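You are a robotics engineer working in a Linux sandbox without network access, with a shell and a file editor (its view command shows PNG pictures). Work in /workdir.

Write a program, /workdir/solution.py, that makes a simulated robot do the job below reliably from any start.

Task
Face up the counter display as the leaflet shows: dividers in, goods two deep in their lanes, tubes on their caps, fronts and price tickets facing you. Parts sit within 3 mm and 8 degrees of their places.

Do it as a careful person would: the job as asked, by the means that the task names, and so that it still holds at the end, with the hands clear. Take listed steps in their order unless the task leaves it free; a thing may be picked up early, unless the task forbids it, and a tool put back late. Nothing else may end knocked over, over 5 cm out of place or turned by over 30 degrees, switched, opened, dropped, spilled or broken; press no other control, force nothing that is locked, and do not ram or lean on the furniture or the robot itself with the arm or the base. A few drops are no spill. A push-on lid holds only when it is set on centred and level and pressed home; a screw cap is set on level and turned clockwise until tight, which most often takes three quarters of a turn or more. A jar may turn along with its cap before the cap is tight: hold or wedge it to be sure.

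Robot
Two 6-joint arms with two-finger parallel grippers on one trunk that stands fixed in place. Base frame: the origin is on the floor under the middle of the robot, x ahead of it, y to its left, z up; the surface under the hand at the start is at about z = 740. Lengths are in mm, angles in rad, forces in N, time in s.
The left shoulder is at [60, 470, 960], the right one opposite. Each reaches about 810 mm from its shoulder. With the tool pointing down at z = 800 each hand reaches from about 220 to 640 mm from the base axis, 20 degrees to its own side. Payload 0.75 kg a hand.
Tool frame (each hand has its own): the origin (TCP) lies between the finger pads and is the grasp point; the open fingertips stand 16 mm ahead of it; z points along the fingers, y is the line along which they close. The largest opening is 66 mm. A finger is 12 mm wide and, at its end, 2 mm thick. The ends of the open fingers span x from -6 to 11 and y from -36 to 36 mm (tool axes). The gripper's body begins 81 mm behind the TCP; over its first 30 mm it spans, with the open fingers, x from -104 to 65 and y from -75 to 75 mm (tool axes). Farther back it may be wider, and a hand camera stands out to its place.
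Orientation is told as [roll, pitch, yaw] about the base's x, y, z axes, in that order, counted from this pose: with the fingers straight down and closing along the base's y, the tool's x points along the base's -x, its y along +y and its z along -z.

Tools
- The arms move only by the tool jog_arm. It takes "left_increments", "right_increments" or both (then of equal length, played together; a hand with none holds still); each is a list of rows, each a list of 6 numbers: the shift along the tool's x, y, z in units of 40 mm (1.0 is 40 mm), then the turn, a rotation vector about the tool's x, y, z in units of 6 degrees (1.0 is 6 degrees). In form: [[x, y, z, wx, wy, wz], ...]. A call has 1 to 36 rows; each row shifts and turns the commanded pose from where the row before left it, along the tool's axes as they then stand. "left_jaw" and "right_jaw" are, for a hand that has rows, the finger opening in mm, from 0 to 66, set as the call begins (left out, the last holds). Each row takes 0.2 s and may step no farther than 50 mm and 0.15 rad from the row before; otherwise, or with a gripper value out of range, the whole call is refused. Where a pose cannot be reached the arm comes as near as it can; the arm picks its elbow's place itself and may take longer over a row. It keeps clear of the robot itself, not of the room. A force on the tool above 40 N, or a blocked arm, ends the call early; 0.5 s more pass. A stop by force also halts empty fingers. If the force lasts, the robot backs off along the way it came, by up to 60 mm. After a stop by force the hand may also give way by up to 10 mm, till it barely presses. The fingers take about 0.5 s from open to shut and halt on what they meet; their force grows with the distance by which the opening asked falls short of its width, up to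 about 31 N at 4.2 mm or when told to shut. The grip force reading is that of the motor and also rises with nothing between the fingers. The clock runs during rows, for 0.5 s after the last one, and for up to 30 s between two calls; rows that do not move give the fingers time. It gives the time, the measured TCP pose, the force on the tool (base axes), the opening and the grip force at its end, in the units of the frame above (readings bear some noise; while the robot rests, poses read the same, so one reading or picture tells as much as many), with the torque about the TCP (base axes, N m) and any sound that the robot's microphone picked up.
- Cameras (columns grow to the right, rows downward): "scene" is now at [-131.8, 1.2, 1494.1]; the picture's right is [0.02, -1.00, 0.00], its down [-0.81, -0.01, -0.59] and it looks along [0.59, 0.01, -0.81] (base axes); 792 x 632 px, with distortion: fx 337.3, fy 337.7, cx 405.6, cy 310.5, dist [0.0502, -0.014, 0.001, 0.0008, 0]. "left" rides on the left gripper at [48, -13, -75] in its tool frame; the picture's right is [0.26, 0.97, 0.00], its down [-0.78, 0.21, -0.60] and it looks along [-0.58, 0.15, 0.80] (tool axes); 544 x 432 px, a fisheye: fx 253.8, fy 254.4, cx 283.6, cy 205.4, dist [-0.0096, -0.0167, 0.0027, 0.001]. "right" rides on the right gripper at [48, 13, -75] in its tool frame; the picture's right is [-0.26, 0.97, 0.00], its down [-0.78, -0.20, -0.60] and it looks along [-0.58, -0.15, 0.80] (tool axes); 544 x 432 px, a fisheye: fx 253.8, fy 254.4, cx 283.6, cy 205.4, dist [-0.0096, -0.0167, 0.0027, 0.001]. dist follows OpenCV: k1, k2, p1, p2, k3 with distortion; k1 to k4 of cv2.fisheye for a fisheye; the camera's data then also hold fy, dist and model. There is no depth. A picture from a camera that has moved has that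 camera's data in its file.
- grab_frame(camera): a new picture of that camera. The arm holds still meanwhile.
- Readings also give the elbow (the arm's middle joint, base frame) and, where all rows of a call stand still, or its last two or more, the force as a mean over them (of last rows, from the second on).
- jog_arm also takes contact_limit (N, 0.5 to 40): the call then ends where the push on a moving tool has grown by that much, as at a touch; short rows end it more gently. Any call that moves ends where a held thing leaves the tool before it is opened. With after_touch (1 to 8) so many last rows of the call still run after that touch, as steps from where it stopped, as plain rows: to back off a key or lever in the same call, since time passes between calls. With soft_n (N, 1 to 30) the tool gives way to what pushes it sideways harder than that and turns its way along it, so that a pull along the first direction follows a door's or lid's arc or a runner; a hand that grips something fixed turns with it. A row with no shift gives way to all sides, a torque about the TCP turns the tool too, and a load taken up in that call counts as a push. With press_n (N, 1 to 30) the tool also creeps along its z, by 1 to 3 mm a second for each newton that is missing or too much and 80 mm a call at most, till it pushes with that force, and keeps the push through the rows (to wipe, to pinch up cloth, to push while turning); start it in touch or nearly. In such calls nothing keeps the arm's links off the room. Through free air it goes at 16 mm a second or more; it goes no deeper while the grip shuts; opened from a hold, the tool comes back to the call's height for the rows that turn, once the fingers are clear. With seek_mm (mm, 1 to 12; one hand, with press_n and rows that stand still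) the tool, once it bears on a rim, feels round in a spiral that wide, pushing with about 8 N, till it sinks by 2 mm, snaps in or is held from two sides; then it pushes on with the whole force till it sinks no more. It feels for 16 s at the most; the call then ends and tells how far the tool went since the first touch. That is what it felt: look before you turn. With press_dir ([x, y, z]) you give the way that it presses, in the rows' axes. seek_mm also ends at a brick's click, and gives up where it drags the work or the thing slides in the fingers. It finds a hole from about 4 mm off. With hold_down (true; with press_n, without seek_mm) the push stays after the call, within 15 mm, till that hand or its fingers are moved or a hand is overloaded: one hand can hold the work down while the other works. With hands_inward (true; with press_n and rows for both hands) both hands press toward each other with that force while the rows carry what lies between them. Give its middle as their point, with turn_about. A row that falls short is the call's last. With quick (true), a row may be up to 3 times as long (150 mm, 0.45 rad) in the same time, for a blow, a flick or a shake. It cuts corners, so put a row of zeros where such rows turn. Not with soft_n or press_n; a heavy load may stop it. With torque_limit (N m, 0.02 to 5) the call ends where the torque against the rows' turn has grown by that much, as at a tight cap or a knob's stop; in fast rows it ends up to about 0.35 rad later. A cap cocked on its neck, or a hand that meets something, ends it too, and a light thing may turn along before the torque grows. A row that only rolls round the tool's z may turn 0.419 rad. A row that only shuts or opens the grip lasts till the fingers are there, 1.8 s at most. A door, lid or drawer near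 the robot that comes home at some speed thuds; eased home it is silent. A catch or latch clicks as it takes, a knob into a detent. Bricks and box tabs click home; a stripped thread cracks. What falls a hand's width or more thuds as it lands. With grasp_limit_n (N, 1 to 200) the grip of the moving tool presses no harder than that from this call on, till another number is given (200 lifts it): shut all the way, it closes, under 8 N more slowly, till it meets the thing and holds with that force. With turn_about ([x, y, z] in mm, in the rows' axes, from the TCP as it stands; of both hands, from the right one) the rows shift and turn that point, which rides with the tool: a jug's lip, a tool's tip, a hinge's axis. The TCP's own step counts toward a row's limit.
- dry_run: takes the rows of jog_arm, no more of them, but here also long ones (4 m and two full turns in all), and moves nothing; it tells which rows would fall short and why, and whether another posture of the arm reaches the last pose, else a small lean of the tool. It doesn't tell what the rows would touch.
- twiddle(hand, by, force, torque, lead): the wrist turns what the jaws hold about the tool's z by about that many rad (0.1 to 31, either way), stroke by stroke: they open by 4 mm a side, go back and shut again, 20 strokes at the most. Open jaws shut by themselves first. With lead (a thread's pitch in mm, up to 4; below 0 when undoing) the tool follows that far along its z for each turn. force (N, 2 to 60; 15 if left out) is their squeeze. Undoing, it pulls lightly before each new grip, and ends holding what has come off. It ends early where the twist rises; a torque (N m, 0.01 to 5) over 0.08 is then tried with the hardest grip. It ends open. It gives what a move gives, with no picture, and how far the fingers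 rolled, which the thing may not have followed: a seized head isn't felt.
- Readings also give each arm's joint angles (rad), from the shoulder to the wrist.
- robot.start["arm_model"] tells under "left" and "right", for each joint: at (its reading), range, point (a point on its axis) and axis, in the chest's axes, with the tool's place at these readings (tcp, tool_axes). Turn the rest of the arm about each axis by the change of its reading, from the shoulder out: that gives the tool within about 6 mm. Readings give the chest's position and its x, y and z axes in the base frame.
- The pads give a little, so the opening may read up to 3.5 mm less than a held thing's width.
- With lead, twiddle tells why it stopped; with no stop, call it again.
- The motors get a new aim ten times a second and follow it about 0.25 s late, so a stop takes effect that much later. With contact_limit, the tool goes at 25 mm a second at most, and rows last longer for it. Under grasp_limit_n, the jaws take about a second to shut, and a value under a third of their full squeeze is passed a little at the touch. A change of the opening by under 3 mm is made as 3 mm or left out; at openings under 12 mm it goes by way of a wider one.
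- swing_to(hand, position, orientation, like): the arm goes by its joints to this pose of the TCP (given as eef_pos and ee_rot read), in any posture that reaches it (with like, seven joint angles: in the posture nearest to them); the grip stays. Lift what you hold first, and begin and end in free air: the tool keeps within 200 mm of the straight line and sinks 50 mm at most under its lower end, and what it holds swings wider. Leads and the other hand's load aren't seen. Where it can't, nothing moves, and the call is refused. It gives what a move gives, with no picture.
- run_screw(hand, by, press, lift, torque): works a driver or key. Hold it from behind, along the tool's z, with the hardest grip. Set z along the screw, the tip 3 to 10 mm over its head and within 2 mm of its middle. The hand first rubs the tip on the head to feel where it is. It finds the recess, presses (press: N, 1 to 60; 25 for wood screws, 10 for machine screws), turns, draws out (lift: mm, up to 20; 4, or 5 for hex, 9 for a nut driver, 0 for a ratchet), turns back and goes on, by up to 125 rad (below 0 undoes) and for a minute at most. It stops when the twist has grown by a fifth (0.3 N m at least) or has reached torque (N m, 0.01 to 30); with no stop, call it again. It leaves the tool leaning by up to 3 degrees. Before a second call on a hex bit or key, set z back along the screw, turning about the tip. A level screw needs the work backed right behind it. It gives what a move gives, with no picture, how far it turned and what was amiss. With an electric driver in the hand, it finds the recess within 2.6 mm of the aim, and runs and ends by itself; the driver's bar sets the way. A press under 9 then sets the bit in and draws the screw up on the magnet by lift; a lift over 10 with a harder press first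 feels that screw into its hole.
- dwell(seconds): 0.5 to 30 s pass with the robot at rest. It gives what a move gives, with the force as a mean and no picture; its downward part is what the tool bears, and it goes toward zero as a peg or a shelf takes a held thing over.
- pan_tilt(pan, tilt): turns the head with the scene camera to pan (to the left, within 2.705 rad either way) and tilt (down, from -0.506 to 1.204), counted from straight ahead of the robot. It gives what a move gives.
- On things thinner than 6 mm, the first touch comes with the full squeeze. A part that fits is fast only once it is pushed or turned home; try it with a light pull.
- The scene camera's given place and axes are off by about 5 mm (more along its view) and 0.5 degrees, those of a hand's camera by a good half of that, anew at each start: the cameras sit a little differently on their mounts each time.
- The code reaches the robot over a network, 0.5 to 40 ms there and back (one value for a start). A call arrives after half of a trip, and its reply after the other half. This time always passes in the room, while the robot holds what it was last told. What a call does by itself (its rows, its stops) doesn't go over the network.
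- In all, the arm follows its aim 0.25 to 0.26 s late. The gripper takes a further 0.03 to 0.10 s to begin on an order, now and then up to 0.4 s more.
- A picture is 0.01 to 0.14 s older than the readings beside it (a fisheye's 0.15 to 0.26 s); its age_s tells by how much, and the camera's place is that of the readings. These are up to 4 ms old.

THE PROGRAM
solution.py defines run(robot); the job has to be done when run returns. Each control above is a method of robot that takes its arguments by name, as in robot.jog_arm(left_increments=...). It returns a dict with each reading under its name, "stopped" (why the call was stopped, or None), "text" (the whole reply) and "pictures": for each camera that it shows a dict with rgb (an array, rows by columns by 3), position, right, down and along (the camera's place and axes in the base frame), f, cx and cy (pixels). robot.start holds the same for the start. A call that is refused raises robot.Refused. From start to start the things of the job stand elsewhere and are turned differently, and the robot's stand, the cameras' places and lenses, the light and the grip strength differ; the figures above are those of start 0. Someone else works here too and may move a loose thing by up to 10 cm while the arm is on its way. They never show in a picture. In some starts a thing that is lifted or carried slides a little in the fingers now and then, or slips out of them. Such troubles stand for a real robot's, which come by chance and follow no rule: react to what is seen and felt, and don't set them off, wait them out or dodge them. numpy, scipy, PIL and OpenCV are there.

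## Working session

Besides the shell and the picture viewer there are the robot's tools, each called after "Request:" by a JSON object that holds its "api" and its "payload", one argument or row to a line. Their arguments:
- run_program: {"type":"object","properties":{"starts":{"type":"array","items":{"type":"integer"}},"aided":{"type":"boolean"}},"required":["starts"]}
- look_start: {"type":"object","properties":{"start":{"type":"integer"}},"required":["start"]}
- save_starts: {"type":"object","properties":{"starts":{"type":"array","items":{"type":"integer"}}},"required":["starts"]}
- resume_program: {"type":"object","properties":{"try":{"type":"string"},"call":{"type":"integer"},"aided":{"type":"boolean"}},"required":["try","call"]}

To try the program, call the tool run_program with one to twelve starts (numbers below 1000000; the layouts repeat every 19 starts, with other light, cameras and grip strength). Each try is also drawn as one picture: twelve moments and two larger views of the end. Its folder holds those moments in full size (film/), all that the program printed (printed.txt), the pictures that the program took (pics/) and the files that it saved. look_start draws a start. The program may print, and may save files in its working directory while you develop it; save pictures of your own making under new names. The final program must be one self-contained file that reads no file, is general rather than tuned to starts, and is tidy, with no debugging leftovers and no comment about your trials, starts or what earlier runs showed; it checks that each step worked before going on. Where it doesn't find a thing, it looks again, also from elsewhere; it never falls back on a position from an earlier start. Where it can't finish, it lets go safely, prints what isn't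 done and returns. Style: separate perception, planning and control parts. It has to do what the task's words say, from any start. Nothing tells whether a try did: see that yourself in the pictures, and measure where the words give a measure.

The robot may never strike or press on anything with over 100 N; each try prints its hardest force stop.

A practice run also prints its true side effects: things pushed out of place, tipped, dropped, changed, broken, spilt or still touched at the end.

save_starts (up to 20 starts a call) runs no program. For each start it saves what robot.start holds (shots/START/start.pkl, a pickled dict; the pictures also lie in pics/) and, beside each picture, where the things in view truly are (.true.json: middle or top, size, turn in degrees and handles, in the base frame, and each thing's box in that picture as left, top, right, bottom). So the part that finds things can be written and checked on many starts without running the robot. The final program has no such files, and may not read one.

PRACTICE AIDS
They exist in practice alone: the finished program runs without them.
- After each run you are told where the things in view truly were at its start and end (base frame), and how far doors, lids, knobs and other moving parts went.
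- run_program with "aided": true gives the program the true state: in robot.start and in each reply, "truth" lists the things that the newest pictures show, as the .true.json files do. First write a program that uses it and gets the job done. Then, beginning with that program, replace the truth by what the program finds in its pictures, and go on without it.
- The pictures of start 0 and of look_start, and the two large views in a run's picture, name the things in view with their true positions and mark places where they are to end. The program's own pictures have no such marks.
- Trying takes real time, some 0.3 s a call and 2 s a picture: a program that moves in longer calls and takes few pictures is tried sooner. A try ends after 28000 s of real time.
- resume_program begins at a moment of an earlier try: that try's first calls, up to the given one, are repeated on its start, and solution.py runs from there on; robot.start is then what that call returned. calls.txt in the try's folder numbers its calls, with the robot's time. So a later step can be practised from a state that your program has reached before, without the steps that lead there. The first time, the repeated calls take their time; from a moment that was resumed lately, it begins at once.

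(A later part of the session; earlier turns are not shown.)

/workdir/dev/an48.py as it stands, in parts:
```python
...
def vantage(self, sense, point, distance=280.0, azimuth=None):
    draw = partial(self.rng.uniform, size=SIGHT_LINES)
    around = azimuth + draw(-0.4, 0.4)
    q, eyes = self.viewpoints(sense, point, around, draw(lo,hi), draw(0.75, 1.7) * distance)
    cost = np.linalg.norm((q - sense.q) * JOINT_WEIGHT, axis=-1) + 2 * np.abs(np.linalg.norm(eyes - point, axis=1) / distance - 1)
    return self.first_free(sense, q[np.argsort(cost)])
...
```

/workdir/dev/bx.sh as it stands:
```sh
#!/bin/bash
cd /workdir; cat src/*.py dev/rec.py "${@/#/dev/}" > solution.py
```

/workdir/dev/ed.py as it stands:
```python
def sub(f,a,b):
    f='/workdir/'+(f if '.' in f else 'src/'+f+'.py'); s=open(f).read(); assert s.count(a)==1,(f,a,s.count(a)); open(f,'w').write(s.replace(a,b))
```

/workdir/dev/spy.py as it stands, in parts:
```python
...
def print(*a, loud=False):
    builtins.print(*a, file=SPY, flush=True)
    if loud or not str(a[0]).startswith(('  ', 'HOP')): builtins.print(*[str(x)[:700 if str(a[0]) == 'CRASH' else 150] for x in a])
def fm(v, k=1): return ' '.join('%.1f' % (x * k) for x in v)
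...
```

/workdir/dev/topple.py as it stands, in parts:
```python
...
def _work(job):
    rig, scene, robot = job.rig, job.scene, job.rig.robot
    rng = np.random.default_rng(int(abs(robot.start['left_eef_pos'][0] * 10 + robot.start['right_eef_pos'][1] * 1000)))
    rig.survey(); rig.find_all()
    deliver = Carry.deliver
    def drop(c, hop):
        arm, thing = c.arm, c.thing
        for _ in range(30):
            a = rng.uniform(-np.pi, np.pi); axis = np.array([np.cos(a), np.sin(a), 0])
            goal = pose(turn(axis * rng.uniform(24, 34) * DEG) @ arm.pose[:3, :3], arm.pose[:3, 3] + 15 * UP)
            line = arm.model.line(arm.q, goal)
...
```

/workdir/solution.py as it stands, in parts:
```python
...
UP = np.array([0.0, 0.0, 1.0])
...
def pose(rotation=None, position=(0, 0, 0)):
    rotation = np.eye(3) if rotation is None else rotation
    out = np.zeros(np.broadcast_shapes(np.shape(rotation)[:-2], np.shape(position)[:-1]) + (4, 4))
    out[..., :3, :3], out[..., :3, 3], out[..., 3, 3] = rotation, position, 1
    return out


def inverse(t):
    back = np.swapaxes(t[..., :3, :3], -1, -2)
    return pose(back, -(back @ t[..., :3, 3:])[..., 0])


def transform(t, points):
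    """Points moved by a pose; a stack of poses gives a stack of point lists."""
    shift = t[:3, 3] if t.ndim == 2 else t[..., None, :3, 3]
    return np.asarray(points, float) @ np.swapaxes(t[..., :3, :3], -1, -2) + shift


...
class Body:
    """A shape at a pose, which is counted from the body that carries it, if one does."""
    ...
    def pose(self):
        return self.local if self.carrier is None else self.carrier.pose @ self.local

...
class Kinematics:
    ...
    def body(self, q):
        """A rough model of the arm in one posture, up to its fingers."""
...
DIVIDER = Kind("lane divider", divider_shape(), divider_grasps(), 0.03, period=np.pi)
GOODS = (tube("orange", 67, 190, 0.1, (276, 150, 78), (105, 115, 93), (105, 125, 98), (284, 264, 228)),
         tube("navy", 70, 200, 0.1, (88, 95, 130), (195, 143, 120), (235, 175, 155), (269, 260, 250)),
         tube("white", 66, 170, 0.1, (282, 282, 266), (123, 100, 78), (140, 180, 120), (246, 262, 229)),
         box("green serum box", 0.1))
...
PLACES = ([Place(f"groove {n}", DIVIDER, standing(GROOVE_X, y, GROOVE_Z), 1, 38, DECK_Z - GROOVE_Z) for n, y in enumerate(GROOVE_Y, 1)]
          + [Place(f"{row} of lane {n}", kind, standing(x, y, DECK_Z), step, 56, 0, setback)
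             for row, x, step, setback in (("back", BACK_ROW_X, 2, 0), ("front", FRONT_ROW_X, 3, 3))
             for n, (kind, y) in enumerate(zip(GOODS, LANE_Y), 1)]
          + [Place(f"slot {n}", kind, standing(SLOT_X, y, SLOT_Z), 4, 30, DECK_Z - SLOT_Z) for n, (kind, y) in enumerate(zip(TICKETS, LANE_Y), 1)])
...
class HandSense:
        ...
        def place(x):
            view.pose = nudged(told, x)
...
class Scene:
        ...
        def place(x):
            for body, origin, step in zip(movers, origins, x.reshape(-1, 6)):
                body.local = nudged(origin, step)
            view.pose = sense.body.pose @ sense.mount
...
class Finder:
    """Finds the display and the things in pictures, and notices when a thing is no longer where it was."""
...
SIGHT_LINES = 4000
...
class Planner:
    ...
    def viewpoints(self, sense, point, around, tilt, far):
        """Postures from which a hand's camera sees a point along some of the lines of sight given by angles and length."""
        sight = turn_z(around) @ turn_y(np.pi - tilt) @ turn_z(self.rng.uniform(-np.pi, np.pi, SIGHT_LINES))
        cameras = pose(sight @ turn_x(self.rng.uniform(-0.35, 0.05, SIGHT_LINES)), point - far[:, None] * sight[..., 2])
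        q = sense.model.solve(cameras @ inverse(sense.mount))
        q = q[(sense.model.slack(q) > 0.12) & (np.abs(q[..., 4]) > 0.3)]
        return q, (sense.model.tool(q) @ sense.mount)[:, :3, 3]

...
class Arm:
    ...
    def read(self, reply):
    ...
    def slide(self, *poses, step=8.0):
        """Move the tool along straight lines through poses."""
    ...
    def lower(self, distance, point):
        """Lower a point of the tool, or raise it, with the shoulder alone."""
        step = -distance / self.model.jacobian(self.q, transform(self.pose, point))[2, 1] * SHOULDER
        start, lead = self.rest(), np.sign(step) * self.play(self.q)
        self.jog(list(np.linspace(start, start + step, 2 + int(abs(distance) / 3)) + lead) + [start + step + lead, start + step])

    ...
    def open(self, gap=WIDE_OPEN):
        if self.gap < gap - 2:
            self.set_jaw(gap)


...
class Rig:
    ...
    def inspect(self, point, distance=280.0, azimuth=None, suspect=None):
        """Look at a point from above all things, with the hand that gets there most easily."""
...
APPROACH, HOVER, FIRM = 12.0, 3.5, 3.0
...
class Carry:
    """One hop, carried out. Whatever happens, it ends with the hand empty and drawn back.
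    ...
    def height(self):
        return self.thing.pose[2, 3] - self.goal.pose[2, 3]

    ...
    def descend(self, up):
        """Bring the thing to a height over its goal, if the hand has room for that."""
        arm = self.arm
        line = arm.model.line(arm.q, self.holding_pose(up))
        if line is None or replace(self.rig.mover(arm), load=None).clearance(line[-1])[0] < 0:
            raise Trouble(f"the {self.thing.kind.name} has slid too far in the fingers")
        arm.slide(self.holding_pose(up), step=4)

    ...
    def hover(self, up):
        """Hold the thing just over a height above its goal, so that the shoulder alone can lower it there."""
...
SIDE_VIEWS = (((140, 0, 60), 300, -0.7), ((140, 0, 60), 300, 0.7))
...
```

```bash
cd /workdir && cat > /tmp/e2.py <<'EOF'
from ed import sub
sub('c_vision','np.abs(per_mm[top]).mean() < 0.4:','np.abs(per_mm[top]).mean() < 0.36:')
sub('f_plans','''    def vantage(self, sense, point, distance=280.0, azimuth=None):
        """A posture close to its present one from which a hand's camera sees a point."""
        draw = partial(self.rng.uniform, size=SIGHT_LINES)
        around = draw(-np.pi, np.pi) if azimuth is None else azimuth + draw(-0.4, 0.4)
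        q, eyes = self.viewpoints(sense, point, around, draw(0 if azimuth is None else 0.55, 0.95), draw(0.75, 1.7) * distance)
''','''    def vantage(self, sense, point, distance=280.0, azimuth=None, slant=0.55):
        """A posture close to its present one from which a hand's camera sees a point; along an azimuth, at least so slantwise."""
        draw = partial(self.rng.uniform, size=SIGHT_LINES)
        around = draw(-np.pi, np.pi) if azimuth is None else azimuth + draw(-0.4, 0.4)
        q, eyes = self.viewpoints(sense, point, around, draw(0 if azimuth is None else slant, 0.95), draw(0.75, 1.7) * distance)
''')
sub('h_rig','''    def inspect(self, point, distance=280.0, azimuth=None, suspect=None):''','''    def inspect(self, point, distance=280.0, azimuth=None, slant=0.55, suspect=None):''')
sub('h_rig','''self.planner.vantage(arm.sense, point, distance, azimuth)''','''self.planner.vantage(arm.sense, point, distance, azimuth, slant)''')
sub('h_rig','''if 0 < count < 3 else None, thing)''','''if 0 < count < 3 else None, suspect=thing)''')
sub('j_job','''SIDE_VIEWS = (((140, 0, 60), 300, -0.7), ((140, 0, 60), 300, 0.7))
FRONT_VIEWS = (((165, 80, 60), 250, 0.0), ((165, -80, 60), 250, 0.0))
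''','''SIDE_VIEWS = (((168, 0, 60), 300, -1.57, 0.72), ((168, 0, 60), 300, 1.57, 0.72))
CORNER_VIEWS = (((140, 0, 60), 300, -0.7), ((140, 0, 60), 300, 0.7))
FRONT_VIEWS = (((165, 80, 60), 250, 0.0), ((165, -80, 60), 250, 0.0))
CHECK_VIEWS = {1: SIDE_VIEWS, 2: CORNER_VIEWS + FRONT_VIEWS, 3: CORNER_VIEWS + FRONT_VIEWS, 4: CORNER_VIEWS}
''')
sub('j_job','''        """Look at the display from two sides, at a new row also from the front; tells whether all that is due sits well."""
        placed = [thing for thing in self.scene.things if thing.place]
        new_row = any(place.step == step and place.kind in GOODS for place in PLACES)
        looks = [self.rig.inspect(transform(self.scene.display.pose, point), distance, azimuth)
                 for point, distance, azimuth in SIDE_VIEWS + new_row * FRONT_VIEWS]
''','''        """Look at the display from where a step's work shows best; tells whether all that is due sits well."""
        placed = [thing for thing in self.scene.things if thing.place]
        looks = [self.rig.inspect(transform(self.scene.display.pose, point), *sight) for point, *sight in CHECK_VIEWS[step]]
''')
EOF
PYTHONPATH=dev python /tmp/e2.py && grep -n "inspect(" src/*.py && cat > dev/testA.py <<'EOF'


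_top, _seat, _insert, _put = top_rises, Finder.check_seat, Carry.insert, Carry.put
def top_rises(view, body, bodies):
    r = _top(view, body, bodies); print('  RISES y%.0f eye %s' % (body.pose[1, 3], fm(transform(inverse(body.pose), view.pose[:3, 3]))), r); return r
FAULTS = {}
def put(c, place, height):
    c.fault = 0
    if place and c.thing.kind is DIVIDER and place not in FAULTS:
        k = (len(FAULTS) + int(c.rig.robot.start['left_eef_pos'][0] * 10)) % 3
        c.fault = FAULTS[place] = (4.0, 0, -4.0)[k]; print('  FAULT', place.name, c.fault)
    _put(c, place, height)
def insert(c, depth):
    if not c.fault: return _insert(c, depth)
    arm, goal = c.arm, c.goal
    c.goal = Body(goal.shape, goal.pose @ pose(None, (c.fault, 0, 0)))
    c.descend(depth + HOVER); c.hover(depth)
    arm.lower(c.height() - depth + 3, c.foot)
    arm.slide(c.goal.pose @ pose(None, -0.5 * UP) @ inverse(c.thing.local), step=2.5)
    c.goal = goal; c.watcher = None
Carry.put, Carry.insert = put, insert
STEPS = [1]
EOF
export OMP_NUM_THREADS=1 OPENBLAS_NUM_THREADS=1; python dev/an48.py 0.72 0.95 300; bash dev/bx.sh spy.py testA.py; python -c "import ast;ast.parse(open('/workdir/solution.py').read())"
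```

```text
src/h_rig.py:89:    def inspect(self, point, distance=280.0, azimuth=None, slant=0.55, suspect=None):
src/h_rig.py:130:                self.inspect(thing.centre, 280, yaw_of(thing.pose) + np.pi * count if 0 < count < 3 else None, suspect=thing)
src/h_rig.py:135:                self.inspect(thing.centre, 330, (count - 2) * 1.2)
src/h_rig.py:137:                self.inspect(transform(self.scene.display.pose, (*next(self.search_points), 60)), 330)
src/j_job.py:90:        looks = [self.rig.inspect(transform(self.scene.display.pose, point), *sight) for point, *sight in CHECK_VIEWS[step]]
358 -100 az-1.57 | l e  -99  233  285  0.39/12 0.45/11 0.45/10 | r none                                        
358 -100 az 1.57 | l none                                         | r e -101 -249  290  0.44/ 9 0.44/12 0.40/11
358    0 az-1.57 | l e  -92  239  286  0.40/13 0.45/11 0.45/11 | r none                                        
358    0 az 1.57 | l none                                         | r e  -97 -242  284  0.46/10 0.46/11 0.40/12
358  100 az-1.57 | l e -103  282  281  0.44/11 0.46/10 0.44/ 9 | r none                                        
358  100 az 1.57 | l none                                         | r e -113 -272  282  0.45/ 8 0.46/10 0.43/12
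408 -100 az-1.57 | l e -112  281  324  0.36/11 0.40/ 9 0.39/ 8 | r none                                        
408 -100 az 1.57 | l none                                         | r e -100 -284  312  0.41/ 8 0.42/ 9 0.39/10
408    0 az-1.57 | l e -109  272  304  0.39/12 0.42/11 0.42/ 8 | r none                                        
408    0 az 1.57 | l none                                         | r e  -94 -278  317  0.41/ 8 0.41/10 0.38/10
408  100 az-1.57 | l e  -56  259  290  0.42/14 0.46/12 0.45/10 | r none                                        
408  100 az 1.57 | l none                                         | r e -100 -277  284  0.44/ 8 0.46/10 0.44/11
```

Request:
{"api": "run_program", "payload": {
  "starts": [201,204,209,214],
  "aided": true
}}

```text
start 201: the program ran to its end; ended at 625 s after 282 calls; force stops 0; side effects: none; picture: runs/040_start201/film.png
truly, at the start (base frame, mm): lane divider middle [355.0, 55.0, 767.0], turned 10.0 degrees; lane divider middle [344.0, -104.0, 767.0], turned -27.0 degrees; lane divider middle [412.0, -278.0, 767.0], turned -69.0 degrees; orange tube middle [545.0, 149.0, 835.0], turned 155.0 degrees; orange tube middle [617.0, -394.0, 835.0], turned 126.0 degrees; orange price ticket middle [408.0, -178.0, 770.0], turned -90.0 degrees; navy tube middle [611.0, -300.0, 840.0], turned -163.0 degrees; navy tube middle [610.0, 342.0, 840.0], turned 115.0 degrees; blue price ticket middle [408.0, -8.0, 770.0], turned -90.0 degrees; white tube middle [628.0, 242.0, 825.0], turned 11.0 degrees; white tube middle [392.0, -356.0, 825.0], turned -87.0 degrees; white price ticket middle [408.0, 77.0, 770.0], turned -90.0 degrees; green serum box middle [525.0, -450.0, 807.0], turned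 69.0 degrees; green serum box middle [445.0, 375.0, 807.0], turned 51.0 degrees; green price ticket middle [408.0, -93.0, 770.0], turned -90.0 degrees
truly, at the end (base frame, mm): lane divider middle [576.0, 30.0, 787.0], turned 90.0 degrees; lane divider middle [576.0, -130.0, 787.0], turned 90.0 degrees; lane divider middle [575.0, -49.0, 787.0], turned 90.0 degrees; orange tube middle [545.0, 149.0, 835.0], turned 155.0 degrees; orange tube middle [617.0, -394.0, 835.0], turned 126.0 degrees; orange price ticket middle [408.0, -178.0, 770.0], turned -90.0 degrees; navy tube middle [611.0, -300.0, 840.0], turned -163.0 degrees; navy tube middle [610.0, 342.0, 840.0], turned 115.0 degrees; blue price ticket middle [408.0, -8.0, 770.0], turned -90.0 degrees; white tube middle [628.0, 242.0, 825.0], turned 11.0 degrees; white tube middle [392.0, -356.0, 825.0], turned -87.0 degrees; white price ticket middle [408.0, 77.0, 770.0], turned -90.0 degrees; green serum box middle [525.0, -450.0, 807.0], turned 69.0 degrees; green serum box middle [445.0, 375.0, 807.0], turned 51.0 degrees; green price ticket middle [408.0, -93.0, 770.0], turned -90.0 degrees
The display is faced up.
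END calls 282 hops 6 t 625 real 563 cpu 93 MB 254

start 204: the program ran to its end; ended at 419 s after 180 calls; force stops 0; side effects: none; picture: runs/040_start204/film.png
truly, at the start (base frame, mm): lane divider middle [536.0, 406.0, 767.0], turned 130.0 degrees; lane divider middle [291.0, 82.0, 767.0], turned 25.0 degrees; lane divider middle [365.0, -164.0, 767.0], turned -166.0 degrees; orange tube middle [353.0, 437.0, 835.0], turned -172.0 degrees; orange tube middle [621.0, -229.0, 835.0], turned 38.0 degrees; orange price ticket middle [358.0, -27.0, 770.0], turned -90.0 degrees; navy tube middle [498.0, -350.0, 840.0], turned -27.0 degrees; navy tube middle [285.0, 573.0, 840.0], turned 114.0 degrees; blue price ticket middle [358.0, 143.0, 770.0], turned -90.0 degrees; white tube middle [698.0, 303.0, 825.0], turned 32.0 degrees; white tube middle [643.0, -80.0, 825.0], turned -113.0 degrees; white price ticket middle [358.0, 228.0, 770.0], turned -90.0 degrees; green serum box middle [360.0, -301.0, 807.0], turned 75.0 degrees; green serum box middle [482.0, 584.0, 807.0], turned 166.0 degrees; green price ticket middle [358.0, 58.0, 770.0], turned -90.0 degrees
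truly, at the end (base frame, mm): lane divider middle [525.0, 181.0, 787.0], turned 90.0 degrees; lane divider middle [525.0, 100.0, 787.0], turned -90.0 degrees; lane divider middle [526.0, 20.0, 787.0], turned -90.0 degrees; orange tube middle [353.0, 437.0, 835.0], turned -172.0 degrees; orange tube middle [621.0, -229.0, 835.0], turned 38.0 degrees; orange price ticket middle [358.0, -27.0, 770.0], turned -90.0 degrees; navy tube middle [498.0, -350.0, 840.0], turned -27.0 degrees; navy tube middle [285.0, 573.0, 840.0], turned 114.0 degrees; blue price ticket middle [358.0, 143.0, 770.0], turned -90.0 degrees; white tube middle [698.0, 303.0, 825.0], turned 32.0 degrees; white tube middle [643.0, -80.0, 825.0], turned -113.0 degrees; white price ticket middle [358.0, 228.0, 770.0], turned -90.0 degrees; green serum box middle [360.0, -301.0, 807.0], turned 75.0 degrees; green serum box middle [482.0, 584.0, 807.0], turned 166.0 degrees; green price ticket middle [358.0, 58.0, 770.0], turned -90.0 degrees
The display is faced up.
END calls 180 hops 4 t 419 real 370 cpu 59 MB 232

start 209: the program ran to its end; ended at 508 s after 219 calls; force stops 0; side effects: none; picture: runs/040_start209/film.png
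truly, at the start (base frame, mm): lane divider middle [340.0, 142.0, 767.0], turned -6.0 degrees; lane divider middle [328.0, -76.0, 767.0], turned 135.0 degrees; lane divider middle [402.0, -354.0, 767.0], turned -23.0 degrees; orange tube middle [466.0, 238.0, 835.0], turned 28.0 degrees; orange tube middle [606.0, -459.0, 835.0], turned -111.0 degrees; orange price ticket middle [408.0, -177.0, 770.0], turned -90.0 degrees; navy tube middle [506.0, -302.0, 840.0], turned -92.0 degrees; navy tube middle [383.0, 434.0, 840.0], turned -134.0 degrees; blue price ticket middle [408.0, -7.0, 770.0], turned -90.0 degrees; white tube middle [345.0, 316.0, 825.0], turned -166.0 degrees; white tube middle [500.0, -456.0, 825.0], turned 97.0 degrees; white price ticket middle [408.0, 78.0, 770.0], turned -90.0 degrees; green serum box middle [591.0, -327.0, 807.0], turned -168.0 degrees; green serum box middle [612.0, 288.0, 807.0], turned 22.0 degrees; green price ticket middle [408.0, -92.0, 770.0], turned -90.0 degrees
truly, at the end (base frame, mm): lane divider middle [575.0, 30.0, 787.0], turned -90.0 degrees; lane divider middle [576.0, -130.0, 787.0], turned -90.0 degrees; lane divider middle [576.0, -49.0, 787.0], turned -90.0 degrees; orange tube middle [466.0, 238.0, 835.0], turned 28.0 degrees; orange tube middle [606.0, -459.0, 835.0], turned -111.0 degrees; orange price ticket middle [408.0, -177.0, 770.0], turned -90.0 degrees; navy tube middle [506.0, -302.0, 840.0], turned -92.0 degrees; navy tube middle [383.0, 434.0, 840.0], turned -134.0 degrees; blue price ticket middle [408.0, -7.0, 770.0], turned -90.0 degrees; white tube middle [345.0, 316.0, 825.0], turned -166.0 degrees; white tube middle [500.0, -456.0, 825.0], turned 97.0 degrees; white price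 ticket middle [408.0, 78.0, 770.0], turned -90.0 degrees; green serum box middle [591.0, -327.0, 807.0], turned -168.0 degrees; green serum box middle [612.0, 288.0, 807.0], turned 22.0 degrees; green price ticket middle [408.0, -92.0, 770.0], turned -90.0 degrees
The display is faced up.
END calls 219 hops 5 t 508 real 438 cpu 67 MB 253

start 214: the program ran to its end; ended at 789 s after 339 calls; force stops 0; side effects: none; picture: runs/040_start214/film.png
truly, at the start (base frame, mm): lane divider middle [351.0, 35.0, 767.0], turned -171.0 degrees; lane divider middle [344.0, -185.0, 767.0], turned -136.0 degrees; lane divider middle [368.0, -503.0, 767.0], turned 27.0 degrees; orange tube middle [413.0, 144.0, 835.0], turned 36.0 degrees; orange tube middle [687.0, -306.0, 835.0], turned -177.0 degrees; orange price ticket middle [408.0, -278.0, 770.0], turned -90.0 degrees; navy tube middle [643.0, -427.0, 840.0], turned 64.0 degrees; navy tube middle [491.0, 245.0, 840.0], turned 29.0 degrees; blue price ticket middle [408.0, -108.0, 770.0], turned -90.0 degrees; white tube middle [633.0, 128.0, 825.0], turned 42.0 degrees; white tube middle [524.0, -562.0, 825.0], turned 122.0 degrees; white price ticket middle [408.0, -23.0, 770.0], turned -90.0 degrees; green serum box middle [473.0, -438.0, 807.0], turned 119.0 degrees; green serum box middle [506.0, 337.0, 807.0], turned -129.0 degrees; green price ticket middle [408.0, -193.0, 770.0], turned -90.0 degrees
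truly, at the end (base frame, mm): lane divider middle [576.0, -70.0, 787.0], turned 90.0 degrees; lane divider middle [576.0, -230.0, 787.0], turned -90.0 degrees; lane divider middle [575.0, -149.0, 787.0], turned 90.0 degrees; orange tube middle [413.0, 144.0, 835.0], turned 36.0 degrees; orange tube middle [687.0, -306.0, 835.0], turned -177.0 degrees; orange price ticket middle [408.0, -278.0, 770.0], turned -90.0 degrees; navy tube middle [643.0, -427.0, 840.0], turned 64.0 degrees; navy tube middle [491.0, 245.0, 840.0], turned 29.0 degrees; blue price ticket middle [408.0, -108.0, 770.0], turned -90.0 degrees; white tube middle [633.0, 128.0, 825.0], turned 42.0 degrees; white tube middle [524.0, -562.0, 825.0], turned 122.0 degrees; white price ticket middle [408.0, -23.0, 770.0], turned -90.0 degrees; green serum box middle [473.0, -438.0, 807.0], turned 119.0 degrees; green serum box middle [506.0, 337.0, 807.0], turned -129.0 degrees; green price ticket middle [408.0, -193.0, 770.0], turned -90.0 degrees
The display is faced up.
END calls 339 hops 5 t 789 real 691 cpu 130 MB 251
```

```bash
cd /workdir; for s in 201 204 209 214; do echo "=== $s"; grep -E "^HOP|FAULT|RISES|PLACED|CHECK|groove|TROUBLE" runs/040_start$s/spy.txt | cut -c1-150; done
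```

```text
=== 201
HOP #30 t=80 lane divider       [ 341. -107.] -> groove 3         ( 168  -80    0) r h 47 tilt 15 az   0 lift 30 tw 0 lean 0 cost 3.5
  FAULT groove 3 -4.0
  PLACED believed 0.0 0.0 0.0 0/0 true -3.0 -1.0 4.5 0/5
HOP #65 t=156 lane divider       [352.  52.] -> groove 1         ( 168   80    0) l h 47 tilt 42 az   0 lift 30 tw 0 lean 0 cost 4.2
  FAULT groove 1 4.0
  PLACED believed -0.0 0.0 0.1 0/0 true 2.0 0.0 4.5 0/5
HOP #99 t=235 lane divider       [ 407. -282.] -> spot             ( -78 -214  -87) r h 47 tilt 15 az   0 lift 30 tw 0 lean 0 cost 7.3
HOP #134 t=316 lane divider       [ 325. -268.] -> groove 2         ( 168    0    0) r h 47 tilt 42 az   0 lift 30 tw 0 lean 0 cost 1.5
  FAULT groove 2 0
  PLACED believed -0.4 0.9 -0.8 0/0 true -1.0 1.0 -0.5 0/0
  RISES y-134 eye 54.3 352.6 329.5 [8 0]
  RISES y26 eye 54.3 192.6 329.5 [-1 10]
  RISES y-54 eye 54.3 272.6 329.5 [-2 -1]
  RISES y-134 eye -101.3 -158.6 331.7 [ 9 -3]
  RISES y26 eye -101.3 -318.6 331.7 [-2  8]
  RISES y-54 eye -101.3 -238.6 331.7 [0 0]
  CHECK step 1 False
    groove 1 believed 3.5 0.0 5.0 0/5 true 2.0 0.0 4.5 0/5
    groove 2 believed -0.3 0.3 -1.4 0/0 true -1.0 1.0 -0.5 0/0
    groove 3 believed -3.5 0.0 5.0 0/5 true -3.0 -1.0 4.5 0/5
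HOP #178 t=420 lane divider       [ 569. -134.] -> groove 3         ( 168  -80    0) r h 47 tilt 30 az   0 lift 30 tw 0 lean 0 cost 1.0
  PLACED believed -0.1 0.5 -0.6 -0/0 true 0.0 0.0 -0.5 0/0
HOP #218 t=492 lane divider       [577.  25.] -> groove 1         ( 168   80    0) l h 47 tilt 42 az   0 lift 30 tw 0 lean 0 cost 3.2
  PLACED believed 0.2 -0.1 -1.0 0/1 true 0.0 0.0 -0.5 0/0
  RISES y-134 eye -77.9 299.5 298.3 [-1 -1]
  RISES y26 eye -77.9 139.5 298.3 [0 0]
  RISES y-54 eye -77.9 219.5 298.3 [-1 -1]
  RISES y-134 eye -99.8 -176.7 350.4 [-2  0]
  RISES y26 eye -99.8 -336.7 350.4 [-2 -1]
  RISES y-54 eye -99.8 -256.7 350.4 [-1 -1]
  CHECK step 1 True
    groove 1 believed 0.4 1.0 -1.4 0/2 true 0.0 0.0 -0.5 0/0
    groove 2 believed -0.5 1.6 -1.1 -0/2 true -1.0 1.0 -0.5 0/0
    groove 3 believed 0.3 1.5 -0.8 0/2 true 0.0 0.0 -0.5 0/0
=== 204
HOP #34 t=86 lane divider       [538. 409.] -> groove 1         ( 168   80    0) l h 47 tilt  0 az 180 lift 30 tw 0 lean 0 cost 2.5
  FAULT groove 1 -4.0
  PLACED believed -0.1 -0.0 0.1 0/0 true -1.0 1.0 -0.5 0/0
HOP #64 t=146 lane divider       [292.  84.] -> groove 2         ( 168    0  180) l h 47 tilt 15 az 180 lift 30 tw 0 lean 0 cost 2.0
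  FAULT groove 2 4.0
  PLACED believed 0.0 -0.0 -0.0 -0/0 true -2.0 0.0 4.5 0/5
HOP #94 t=214 lane divider       [ 366. -163.] -> groove 3         ( 168  -80    0) l h 47 tilt 30 az   0 lift 30 tw 0 lean 0 cost 6.0
  FAULT groove 3 0
  PLACED believed -0.4 -0.4 -1.3 -0/1 true 0.0 0.0 -0.5 0/0
  RISES y22 eye 48.3 295.8 289.5 [0 0]
  RISES y102 eye 48.3 215.8 289.5 [11 -1]
  RISES y182 eye 48.3 135.8 289.5 [-2 -2]
  RISES y22 eye -85.8 -179.1 340.0 [-2 -3]
  RISES y102 eye -85.8 -259.1 340.0 [ 9 -1]
  RISES y182 eye -85.8 -339.1 340.0 [0 0]
  CHECK step 1 False
    groove 1 believed -0.8 -2.3 -0.4 -0/3 true -1.0 1.0 -0.5 0/0
    groove 2 believed -3.5 0.0 5.0 0/5 true -2.0 0.0 4.5 0/5
    groove 3 believed -0.2 -0.3 -1.6 -0/0 true 0.0 0.0 -0.5 0/0
HOP #138 t=323 lane divider       [524. 102.] -> groove 2         ( 168   -0    0) l h 47 tilt 30 az   0 lift 30 tw 0 lean 0 cost 0.9
  PLACED believed 0.1 -0.5 -0.8 -0/0 true -1.0 0.0 -0.5 0/0
  RISES y22 eye -71.5 291.9 294.8 [0 0]
  RISES y102 eye -71.5 211.9 294.8 [0 0]
  RISES y182 eye -71.5 131.9 294.8 [-1 -2]
  RISES y22 eye -101.9 -182.3 337.7 [-2 -3]
  RISES y102 eye -101.9 -262.3 337.7 [-1 -2]
  RISES y182 eye -101.9 -342.3 337.7 [0 0]
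  CHECK step 1 True
    groove 1 believed -0.5 -2.1 -0.3 -0/3 true -1.0 1.0 -0.5 0/0
    groove 2 believed -0.1 0.0 -1.1 0/1 true -1.0 0.0 -0.5 0/0
    groove 3 believed 0.0 -1.0 -1.1 0/0 true 0.0 0.0 -0.5 0/0
=== 209
HOP #30 t=86 lane divider       [332. -77.] -> groove 3         ( 168  -80    0) r h 47 tilt 15 az   0 lift 30 tw 0 lean 0 cost 4.0
  FAULT groove 3 0
  PLACED believed -0.0 0.6 -0.6 -0/1 true 0.0 0.0 -0.5 0/0
HOP #69 t=162 lane divider       [ 404. -356.] -> groove 2         ( 168    0  180) r h 47 tilt 42 az 180 lift 30 tw 0 lean 0 cost 3.9
  FAULT groove 2 -4.0
  PLACED believed 0.0 0.0 -0.0 0/0 true 2.0 1.0 4.5 0/5
HOP #104 t=244 lane divider       [345. 141.] -> spot             ( -42  265 -127) l h 47 tilt 15 az 180 lift 30 tw 0 lean 0 cost 8.2
HOP #135 t=314 lane divider       [372. 214.] -> groove 1         ( 168   80  180) l h 47 tilt 42 az 180 lift 30 tw 0 lean 0 cost 2.9
  FAULT groove 1 4.0
  PLACED believed 0.0 0.0 0.0 0/0 true -1.0 0.0 -0.5 0/0
  RISES y-52 eye -22.7 247.4 317.2 [-1  8]
  RISES y-132 eye -22.7 327.4 317.2 [-1 -1]
  RISES y28 eye -22.7 167.4 317.2 [-1 -1]
  RISES y-52 eye -55.9 -274.4 344.9 [-1 10]
  RISES y-132 eye -55.9 -194.4 344.9 [-1 -1]
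  RISES y28 eye -55.9 -354.4 344.9 [-1 -1]
  CHECK step 1 False
    groove 1 believed -0.2 1.3 -1.3 0/1 true -1.0 0.0 -0.5 0/0
    groove 2 believed 3.5 0.0 5.0 0/5 true 2.0 1.0 4.5 0/5
    groove 3 believed 0.1 2.2 -0.4 -0/2 true 0.0 0.0 -0.5 0/0
HOP #176 t=414 lane divider       [584. -52.] -> groove 2         ( 168    0    0) r h 47 tilt 42 az   0 lift 30 tw 0 lean 0 cost 1.7
  PLACED believed -0.0 0.6 -0.7 -0/0 true 0.0 1.0 -0.5 0/0
  RISES y-52 eye -27.6 279.5 301.9 [-1 -2]
  RISES y-132 eye -27.6 359.5 301.9 [-1 -1]
  RISES y28 eye -27.6 199.5 301.9 [-1 -1]
  RISES y-52 eye -73.6 -290.7 343.0 [0 0]
  RISES y-132 eye -73.6 -210.7 343.0 [0 0]
  RISES y28 eye -73.6 -370.7 343.0 [-1 -1]
  CHECK step 1 True
    groove 1 believed -0.2 1.5 -0.8 0/1 true -1.0 0.0 -0.5 0/0
    groove 2 believed 0.1 0.2 -1.2 0/0 true 0.0 1.0 -0.5 0/0
    groove 3 believed 0.1 1.9 -0.5 0/2 true 0.0 0.0 -0.5 0/0
=== 214
HOP #69 t=199 lane divider       [ 348. -185.] -> groove 3         ( 168  -80  180) r h 47 tilt 15 az 180 lift 30 tw 0 lean 0 cost 2.8
  FAULT groove 3 4.0
  PLACED believed -0.0 -0.0 -0.0 0/0 true -3.0 -1.0 4.5 0/5
HOP #99 t=264 lane divider       [ 375. -503.] -> groove 2         ( 168    0    0) r h 47 tilt 42 az   0 lift 30 tw 0 lean 0 cost 2.4
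  FAULT groove 2 0
  PLACED believed -0.3 1.0 -0.7 -0/0 true -1.0 1.0 -0.5 0/0
HOP #131 t=328 lane divider       [354.  35.] -> groove 1         ( 168   80  180) r h 47 tilt 20 az   0 lift 30 tw 0 lean 0 cost 3.5
  FAULT groove 1 -4.0
  PLACED believed -0.0 0.0 -0.0 0/0 true 2.0 1.0 4.5 0/5
  RISES y-69 eye -43.4 226.7 272.4 [-1  8]
  RISES y-229 eye -43.4 386.7 272.4 None
  RISES y-149 eye -43.4 306.7 272.4 None
  RISES y-68 eye -103.1 -348.6 276.1 [-1  4]
  RISES y-228 eye -103.1 -188.6 276.1 [ 9 -3]
  RISES y-148 eye -103.1 -268.6 276.1 [-1 -1]
  CHECK step 1 False
    groove 1 believed 3.5 -0.0 5.0 0/5 true 2.0 1.0 4.5 0/5
    groove 2 believed -0.7 1.2 -1.0 -0/1 true -1.0 1.0 -0.5 0/0
    groove 3 believed -3.5 -0.0 5.0 0/5 true -3.0 -1.0 4.5 0/5
  RISES y-68 eye -710.6 71.0 746.2 None
  RISES y-228 eye -710.6 231.0 746.2 None
  RISES y-148 eye -710.6 151.0 746.2 None
  RISES y-69 eye -23.9 -77.5 363.8 None
  RISES y-229 eye -23.9 82.5 363.8 None
  RISES y-149 eye -23.9 2.5 363.8 None
  RISES y-69 eye -84.2 -134.4 351.4 None
  RISES y-229 eye -84.2 25.6 351.4 None
  RISES y-149 eye -84.2 -54.4 351.4 None
  RISES y-68 eye 29.3 -371.2 350.0 None
  RISES y-228 eye 29.3 -211.2 350.0 [ 8 -2]
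  RISES y-148 eye 29.3 -291.2 350.0 [ 0 -1]
  RISES y-68 eye 30.5 -103.3 341.5 None
  RISES y-228 eye 30.5 56.7 341.5 None
  RISES y-148 eye 30.5 -23.3 341.5 None
  RISES y-68 eye 75.5 -218.5 344.3 [-1  9]
  RISES y-228 eye 75.5 -58.5 344.3 None
  RISES y-148 eye 75.5 -138.5 344.3 None
  RISES y-68 eye -120.4 46.7 335.0 None
  RISES y-228 eye -120.4 206.7 335.0 [11 -1]
  RISES y-148 eye -120.4 126.7 335.0 None
  RISES y-68 eye -73.4 -116.6 320.2 None
  RISES y-228 eye -73.4 43.4 320.2 None
  RISES y-148 eye -73.4 -36.6 320.2 None
  RISES y-68 eye -200.6 22.8 365.0 None
  RISES y-228 eye -200.6 182.8 365.0 None
  RISES y-148 eye -200.6 102.8 365.0 None
  RISES y-68 eye 44.1 -222.3 342.7 None
  RISES y-228 eye 44.1 -62.3 342.7 None
  RISES y-148 eye 44.1 -142.3 342.7 None
  RISES y-68 eye -710.6 71.0 746.2 None
  RISES y-228 eye -710.6 231.0 746.2 None
  RISES y-148 eye -710.6 151.0 746.2 None
  RISES y-68 eye 25.0 -141.0 324.0 None
  RISES y-228 eye 25.0 19.0 324.0 None
  RISES y-148 eye 25.0 -61.0 324.0 None
  RISES y-68 eye -1.8 -221.3 340.9 None
  RISES y-228 eye -1.8 -61.3 340.9 None
  RISES y-148 eye -1.8 -141.3 340.9 None
  RISES y-68 eye 37.9 -425.3 357.3 [-1  7]
  RISES y-228 eye 37.9 -265.3 357.3 [ 8 -2]
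  RISES y-148 eye 37.9 -345.3 357.3 [-1 -1]
  RISES y-68 eye -75.6 -319.0 352.8 None
  RISES y-228 eye -75.6 -159.0 352.8 [ 8 -2]
  RISES y-148 eye -75.6 -239.0 352.8 None
  RISES y-68 eye -12.2 409.7 329.5 None
  RISES y-228 eye -12.2 569.7 329.5 None
  RISES y-148 eye -12.2 489.7 329.5 None
  RISES y-68 eye -42.5 -420.1 340.7 None
  RISES y-228 eye -42.5 -260.1 340.7 [ 8 -2]
  RISES y-148 eye -42.5 -340.1 340.7 [-1 -1]
  RISES y-68 eye -294.1 495.0 375.5 None
  RISES y-228 eye -294.1 655.0 375.5 None
  RISES y-148 eye -294.1 575.0 375.5 None
  RISES y-68 eye -301.8 -466.9 353.0 None
  RISES y-228 eye -301.8 -306.9 353.0 None
  RISES y-148 eye -301.8 -386.9 353.0 None
  RISES y-68 eye -156.1 -193.7 334.9 [0 6]
  RISES y-228 eye -156.1 -33.7 334.9 None
  RISES y-148 eye -156.1 -113.7 334.9 None
  RISES y-68 eye -66.9 -130.9 334.5 None
  RISES y-228 eye -66.9 29.1 334.5 None
  RISES y-148 eye -66.9 -50.9 334.5 None
  RISES y-68 eye -65.5 -195.8 344.7 [-1 10]
  RISES y-228 eye -65.5 -35.8 344.7 None
  RISES y-148 eye -65.5 -115.8 344.7 None
  RISES y-68 eye -101.7 -13.1 335.9 None
  RISES y-228 eye -101.7 146.9 335.9 None
  RISES y-148 eye -101.7 66.9 335.9 None
  RISES y-68 eye -153.9 -156.6 301.4 None
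  RISES y-228 eye -153.9 3.4 301.4 None
  RISES y-148 eye -153.9 -76.6 301.4 None
  RISES y-68 eye -177.4 1.2 351.2 None
  RISES y-228 eye -177.4 161.2 351.2 None
  RISES y-148 eye -177.4 81.2 351.2 None
HOP #227 t=579 lane divider       [583. -68.] -> groove 1         ( 168   80    0) r h 47 tilt 42 az   0 lift 30 tw 0 lean 0 cost 1.5
  PLACED believed -0.1 1.1 -0.8 0/0 true 0.0 0.0 -0.5 0/0
HOP #293 t=686 lane divider       [ 577. -228.] -> groove 3         ( 168  -80    0) r h 47 tilt 30 az   0 lift 30 tw 0 lean 0 cost 1.2
  PLACED believed -0.0 0.7 -0.8 0/0 true 0.0 0.0 -0.5 0/0
  RISES y-68 eye -62.4 166.4 321.0 [-2 -2]
  RISES y-228 eye -62.4 326.4 321.0 [-1 -1]
  RISES y-148 eye -62.4 246.4 321.0 [-2 -2]
  RISES y-68 eye -96.7 -320.7 335.9 [-1 -1]
  RISES y-228 eye -96.7 -160.7 335.9 [-1 -2]
  RISES y-148 eye -96.7 -240.7 335.9 [-1 -1]
  CHECK step 1 True
    groove 1 believed 0.2 -0.9 -0.9 -0/2 true 0.0 0.0 -0.5 0/0
    groove 2 believed -0.4 1.8 -0.8 -0/1 true -1.0 1.0 -0.5 0/0
    groove 3 believed 0.2 -0.2 -1.6 -0/0 true 0.0 0.0 -0.5 0/0
```

```bash
cd /workdir && grep -vE "RISES" runs/040_start214/spy.txt | awk '/^HOP/||/LOST|found|JUMP|TURN|CHECK/||NR<45' | cut -c1-170 | head -90; sed -n '/CHECK step 1 False/,/^HOP #227/p' runs/040_start214/spy.txt | grep -v RISES | cut -c1-120
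```

```text
  #8 l d 5.0/3.3 [D86]  0.2s
  #11 r d 2.8/4.0 [D73]  0.4s
  #11 s d 2.3/0.1 [D91]  12.8s
  #13 r d 2.5/0.6 [D69]  1.5s
  #15 r d 0.9/0.0 [D79]  1.1s
  #17 r d 0.7/0.1 [D94]  1.5s
  #19 r d 0.6/0.1 [D76]  1.6s
  #21 r d 0.4/0.1 [D80]  1.7s
  #23 r d 1.0/0.1 [D70 wt49]  1.7s
  #26 l d 1.3/0.2 [D85]  3.9s
  #28 l d 0.9/0.1 [D79]  0.8s
  #30 l d 1.0/0.1 [D87]  1.7s
  #33 r d 0.4/0.1 [D83]  [ot LOST] 2.2s
  #35 s d 0.0/0.0 [D90]  1.7s
  #37 r d 0.8/0.2 [D88]  1.3s
  #39 r d 0.3/0.1 [D77]  1.2s
  #41 r d 0.5/0.1 [D78 wt46]  1.3s
  #43 r d 0.8/0.1 [D89]  0.8s
  #46 r d 0.3/0.1 [D76]  1.0s
  #48 r d 1.0/0.2 [D86]  0.7s
  #50 r d 0.8/0.2 [D82]  0.9s
  #52 r d 1.1/0.2 [D79]  0.9s
  #54 r d 1.0/0.2 [D92]  0.8s
  #57 r d 1.4/0.2 [D77 wt49]  1.2s
  #59 r d 1.1/0.2 [D59]  0.9s
  #63 l d 0.2/0.0 [wt41]  0.7s
  #66 r d 0.5/0.1 [D96]  0.7s
  #69 r d 0.7/0.1 [D79]  1.0s
HOP #69 t=199 lane divider       [ 348. -185.] -> groove 3         ( 168  -80  180) r h 47 tilt 15 az 180 lift 30 tw 0 lean 0 cost 2.8
  #73 s d 0.0/0.0 [D93 *ld92]  0.6s
  #74 r d 0.4/0.1 [D90 *ld76] err -0.1 -0.1 0.6 yaw -0.3 tilt 0/0.0 at -64.2 -35.1 0.1 0.4s
  #76 r d 0.5/0.0 [D93 *ld70] err -0.2 -0.1 0.6 yaw -0.3 tilt 0/0.0 at -64.2 -35.1 0.1 0.8s
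  holds: gap 2.6 (width 3.8) grip 32.8
  watcher far 421 az -71 elev 48 across 0.63
  #85 r d 1.0/0.1 [D82 *ld72] err 0.2 0.7 0.1 yaw -0.1 tilt 0/0.5 at 156.3 -80.2 106.6 in hand -1.0 -0.1 1.3|-0.1 -0.1 0.0 0.6s
  #86 l d 0.5/0.1 [D91 *ld73] err 0.2 0.6 0.5 yaw -0.1 tilt 0/0.4 at 156.3 -80.3 107.0 in hand -0.9 -0.0 1.0|-0.1 -0.1 0.0 0.4s
  FAULT groove 3 4.0
  #88 r d 0.4/0.1 [D82] err 0.6 0.4 0.3 yaw -0.1 tilt 0/0.3 at 168.6 -79.6 46.8 in hand -0.9 -0.0 0.9|-0.1 -0.1 0.0 0.9s
  #89 l d 0.3/0.0 [D90 *ld39] err 0.7 0.4 -0.5 yaw -0.1 tilt 0/0.4 at 168.9 -79.6 47.0 in hand -0.7 -0.0 0.8|-0.1 -0.0 0.0 0.6s
  #91 r d 0.2/0.0 [D87] err 0.5 0.1 -0.3 yaw -0.1 tilt 0/0.1 at 164.5 -79.9 31.2 in hand -0.8 0.0 0.7|-0.1 -0.0 0.0 0.5s
  #92 l d 0.2/0.0 [D90 *ld63] err 0.3 0.2 -0.8 yaw -0.1 tilt 0/0.2 at 164.2 -79.7 30.7 in hand -1.0 -0.1 1.2|-0.0 -0.3 0.1 0.5s
  #97 r d 0.8/0.2 [D88] err 3.0 1.0 -4.5 yaw 0.0 tilt 5/0.2 at 168.0 -80.0 20.0 0.5s
  #99 r d 1.2/0.3 [D87] err 3.0 1.0 -4.5 yaw 0.0 tilt 5/0.2 at 168.0 -80.0 20.0 0.5s
  PLACED believed -0.0 -0.0 -0.0 0/0 true -3.0 -1.0 4.5 0/5
HOP #99 t=264 lane divider       [ 375. -503.] -> groove 2         ( 168    0    0) r h 47 tilt 42 az   0 lift 30 tw 0 lean 0 cost 2.4
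HOP #131 t=328 lane divider       [354.  35.] -> groove 1         ( 168   80  180) r h 47 tilt 20 az   0 lift 30 tw 0 lean 0 cost 3.5
  #167 l d 1.5/0.2 [D87 ld50]  [ld TURN 180] [ld JUMP 5] 1.6s
  #171 r d 0.6/0.1 [D82]  [ld TURN 179] 1.5s
  CHECK step 1 False
  #190 r d 1.0/0.1 [D81 bpt38]  [ot found] 1.7s
  #192 r d 1.5/0.2 [D70]  [ot LOST] 1.7s
HOP #227 t=579 lane divider       [583. -68.] -> groove 1         ( 168   80    0) r h 47 tilt 42 az   0 lift 30 tw 0 lean 0 cost 1.5
HOP #293 t=686 lane divider       [ 577. -228.] -> groove 3         ( 168  -80    0) r h 47 tilt 30 az   0 lift 30 tw 0 lean 0 cost 1.2
  CHECK step 1 True
  CHECK step 1 False
    groove 1 believed 3.5 -0.0 5.0 0/5 true 2.0 1.0 4.5 0/5
    groove 2 believed -0.7 1.2 -1.0 -0/1 true -1.0 1.0 -0.5 0/0
    groove 3 believed -3.5 -0.0 5.0 0/5 true -3.0 -1.0 4.5 0/5
  #173 s d 0.0/0.0 [D87]  1.6s
  #175 r d 0.6/0.1 [D80]  1.5s
  #177 r d 0.4/0.1 [D82]  1.0s
  #179 r d 0.7/0.2 [D69]  1.3s
  #181 r d 0.7/0.1 [D72]  0.9s
  #183 r d 1.1/0.1 [D73 nt45]  1.1s
  #185 r d 0.7/0.2 [D76 wt48]  1.0s
  #188 r d 0.9/0.2 [D79]  1.2s
  #190 r d 1.0/0.1 [D81 bpt38]  [ot found] 1.7s
  #192 r d 1.5/0.2 [D70]  [ot LOST] 1.7s
  #194 s d 0.0/0.0 [D88]  1.5s
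  #196 r d 1.0/0.1 [D74]  0.9s
  #198 r d 0.6/0.1 [D75]  0.6s
  #200 r d 0.9/0.1 [D75]  1.4s
  #202 r d 0.4/0.1 [D75]  1.1s
  #205 l d 0.6/0.1 [D89]  0.7s
  #208 r d 0.5/0.1 [D79]  1.2s
  #211 l d 0.8/0.1 []  0.6s
  #214 r d 0.2/0.1 []  0.5s
  #216 r d 0.4/0.1 [D77]  1.0s
  #218 r d 0.4/0.1 [D82]  1.6s
  #220 r d 0.7/0.2 [D80]  1.5s
  #222 r d 0.7/0.2 [D85]  1.1s
  #225 r d 0.5/0.1 [D77]  1.2s
  #227 r d 0.3/0.1 [D79 wt41]  1.6s
HOP #227 t=579 lane divider       [583. -68.] -> groove 1         ( 168   80    0) r h 47 tilt 42 az   0 lift 30 tw 0 le
```

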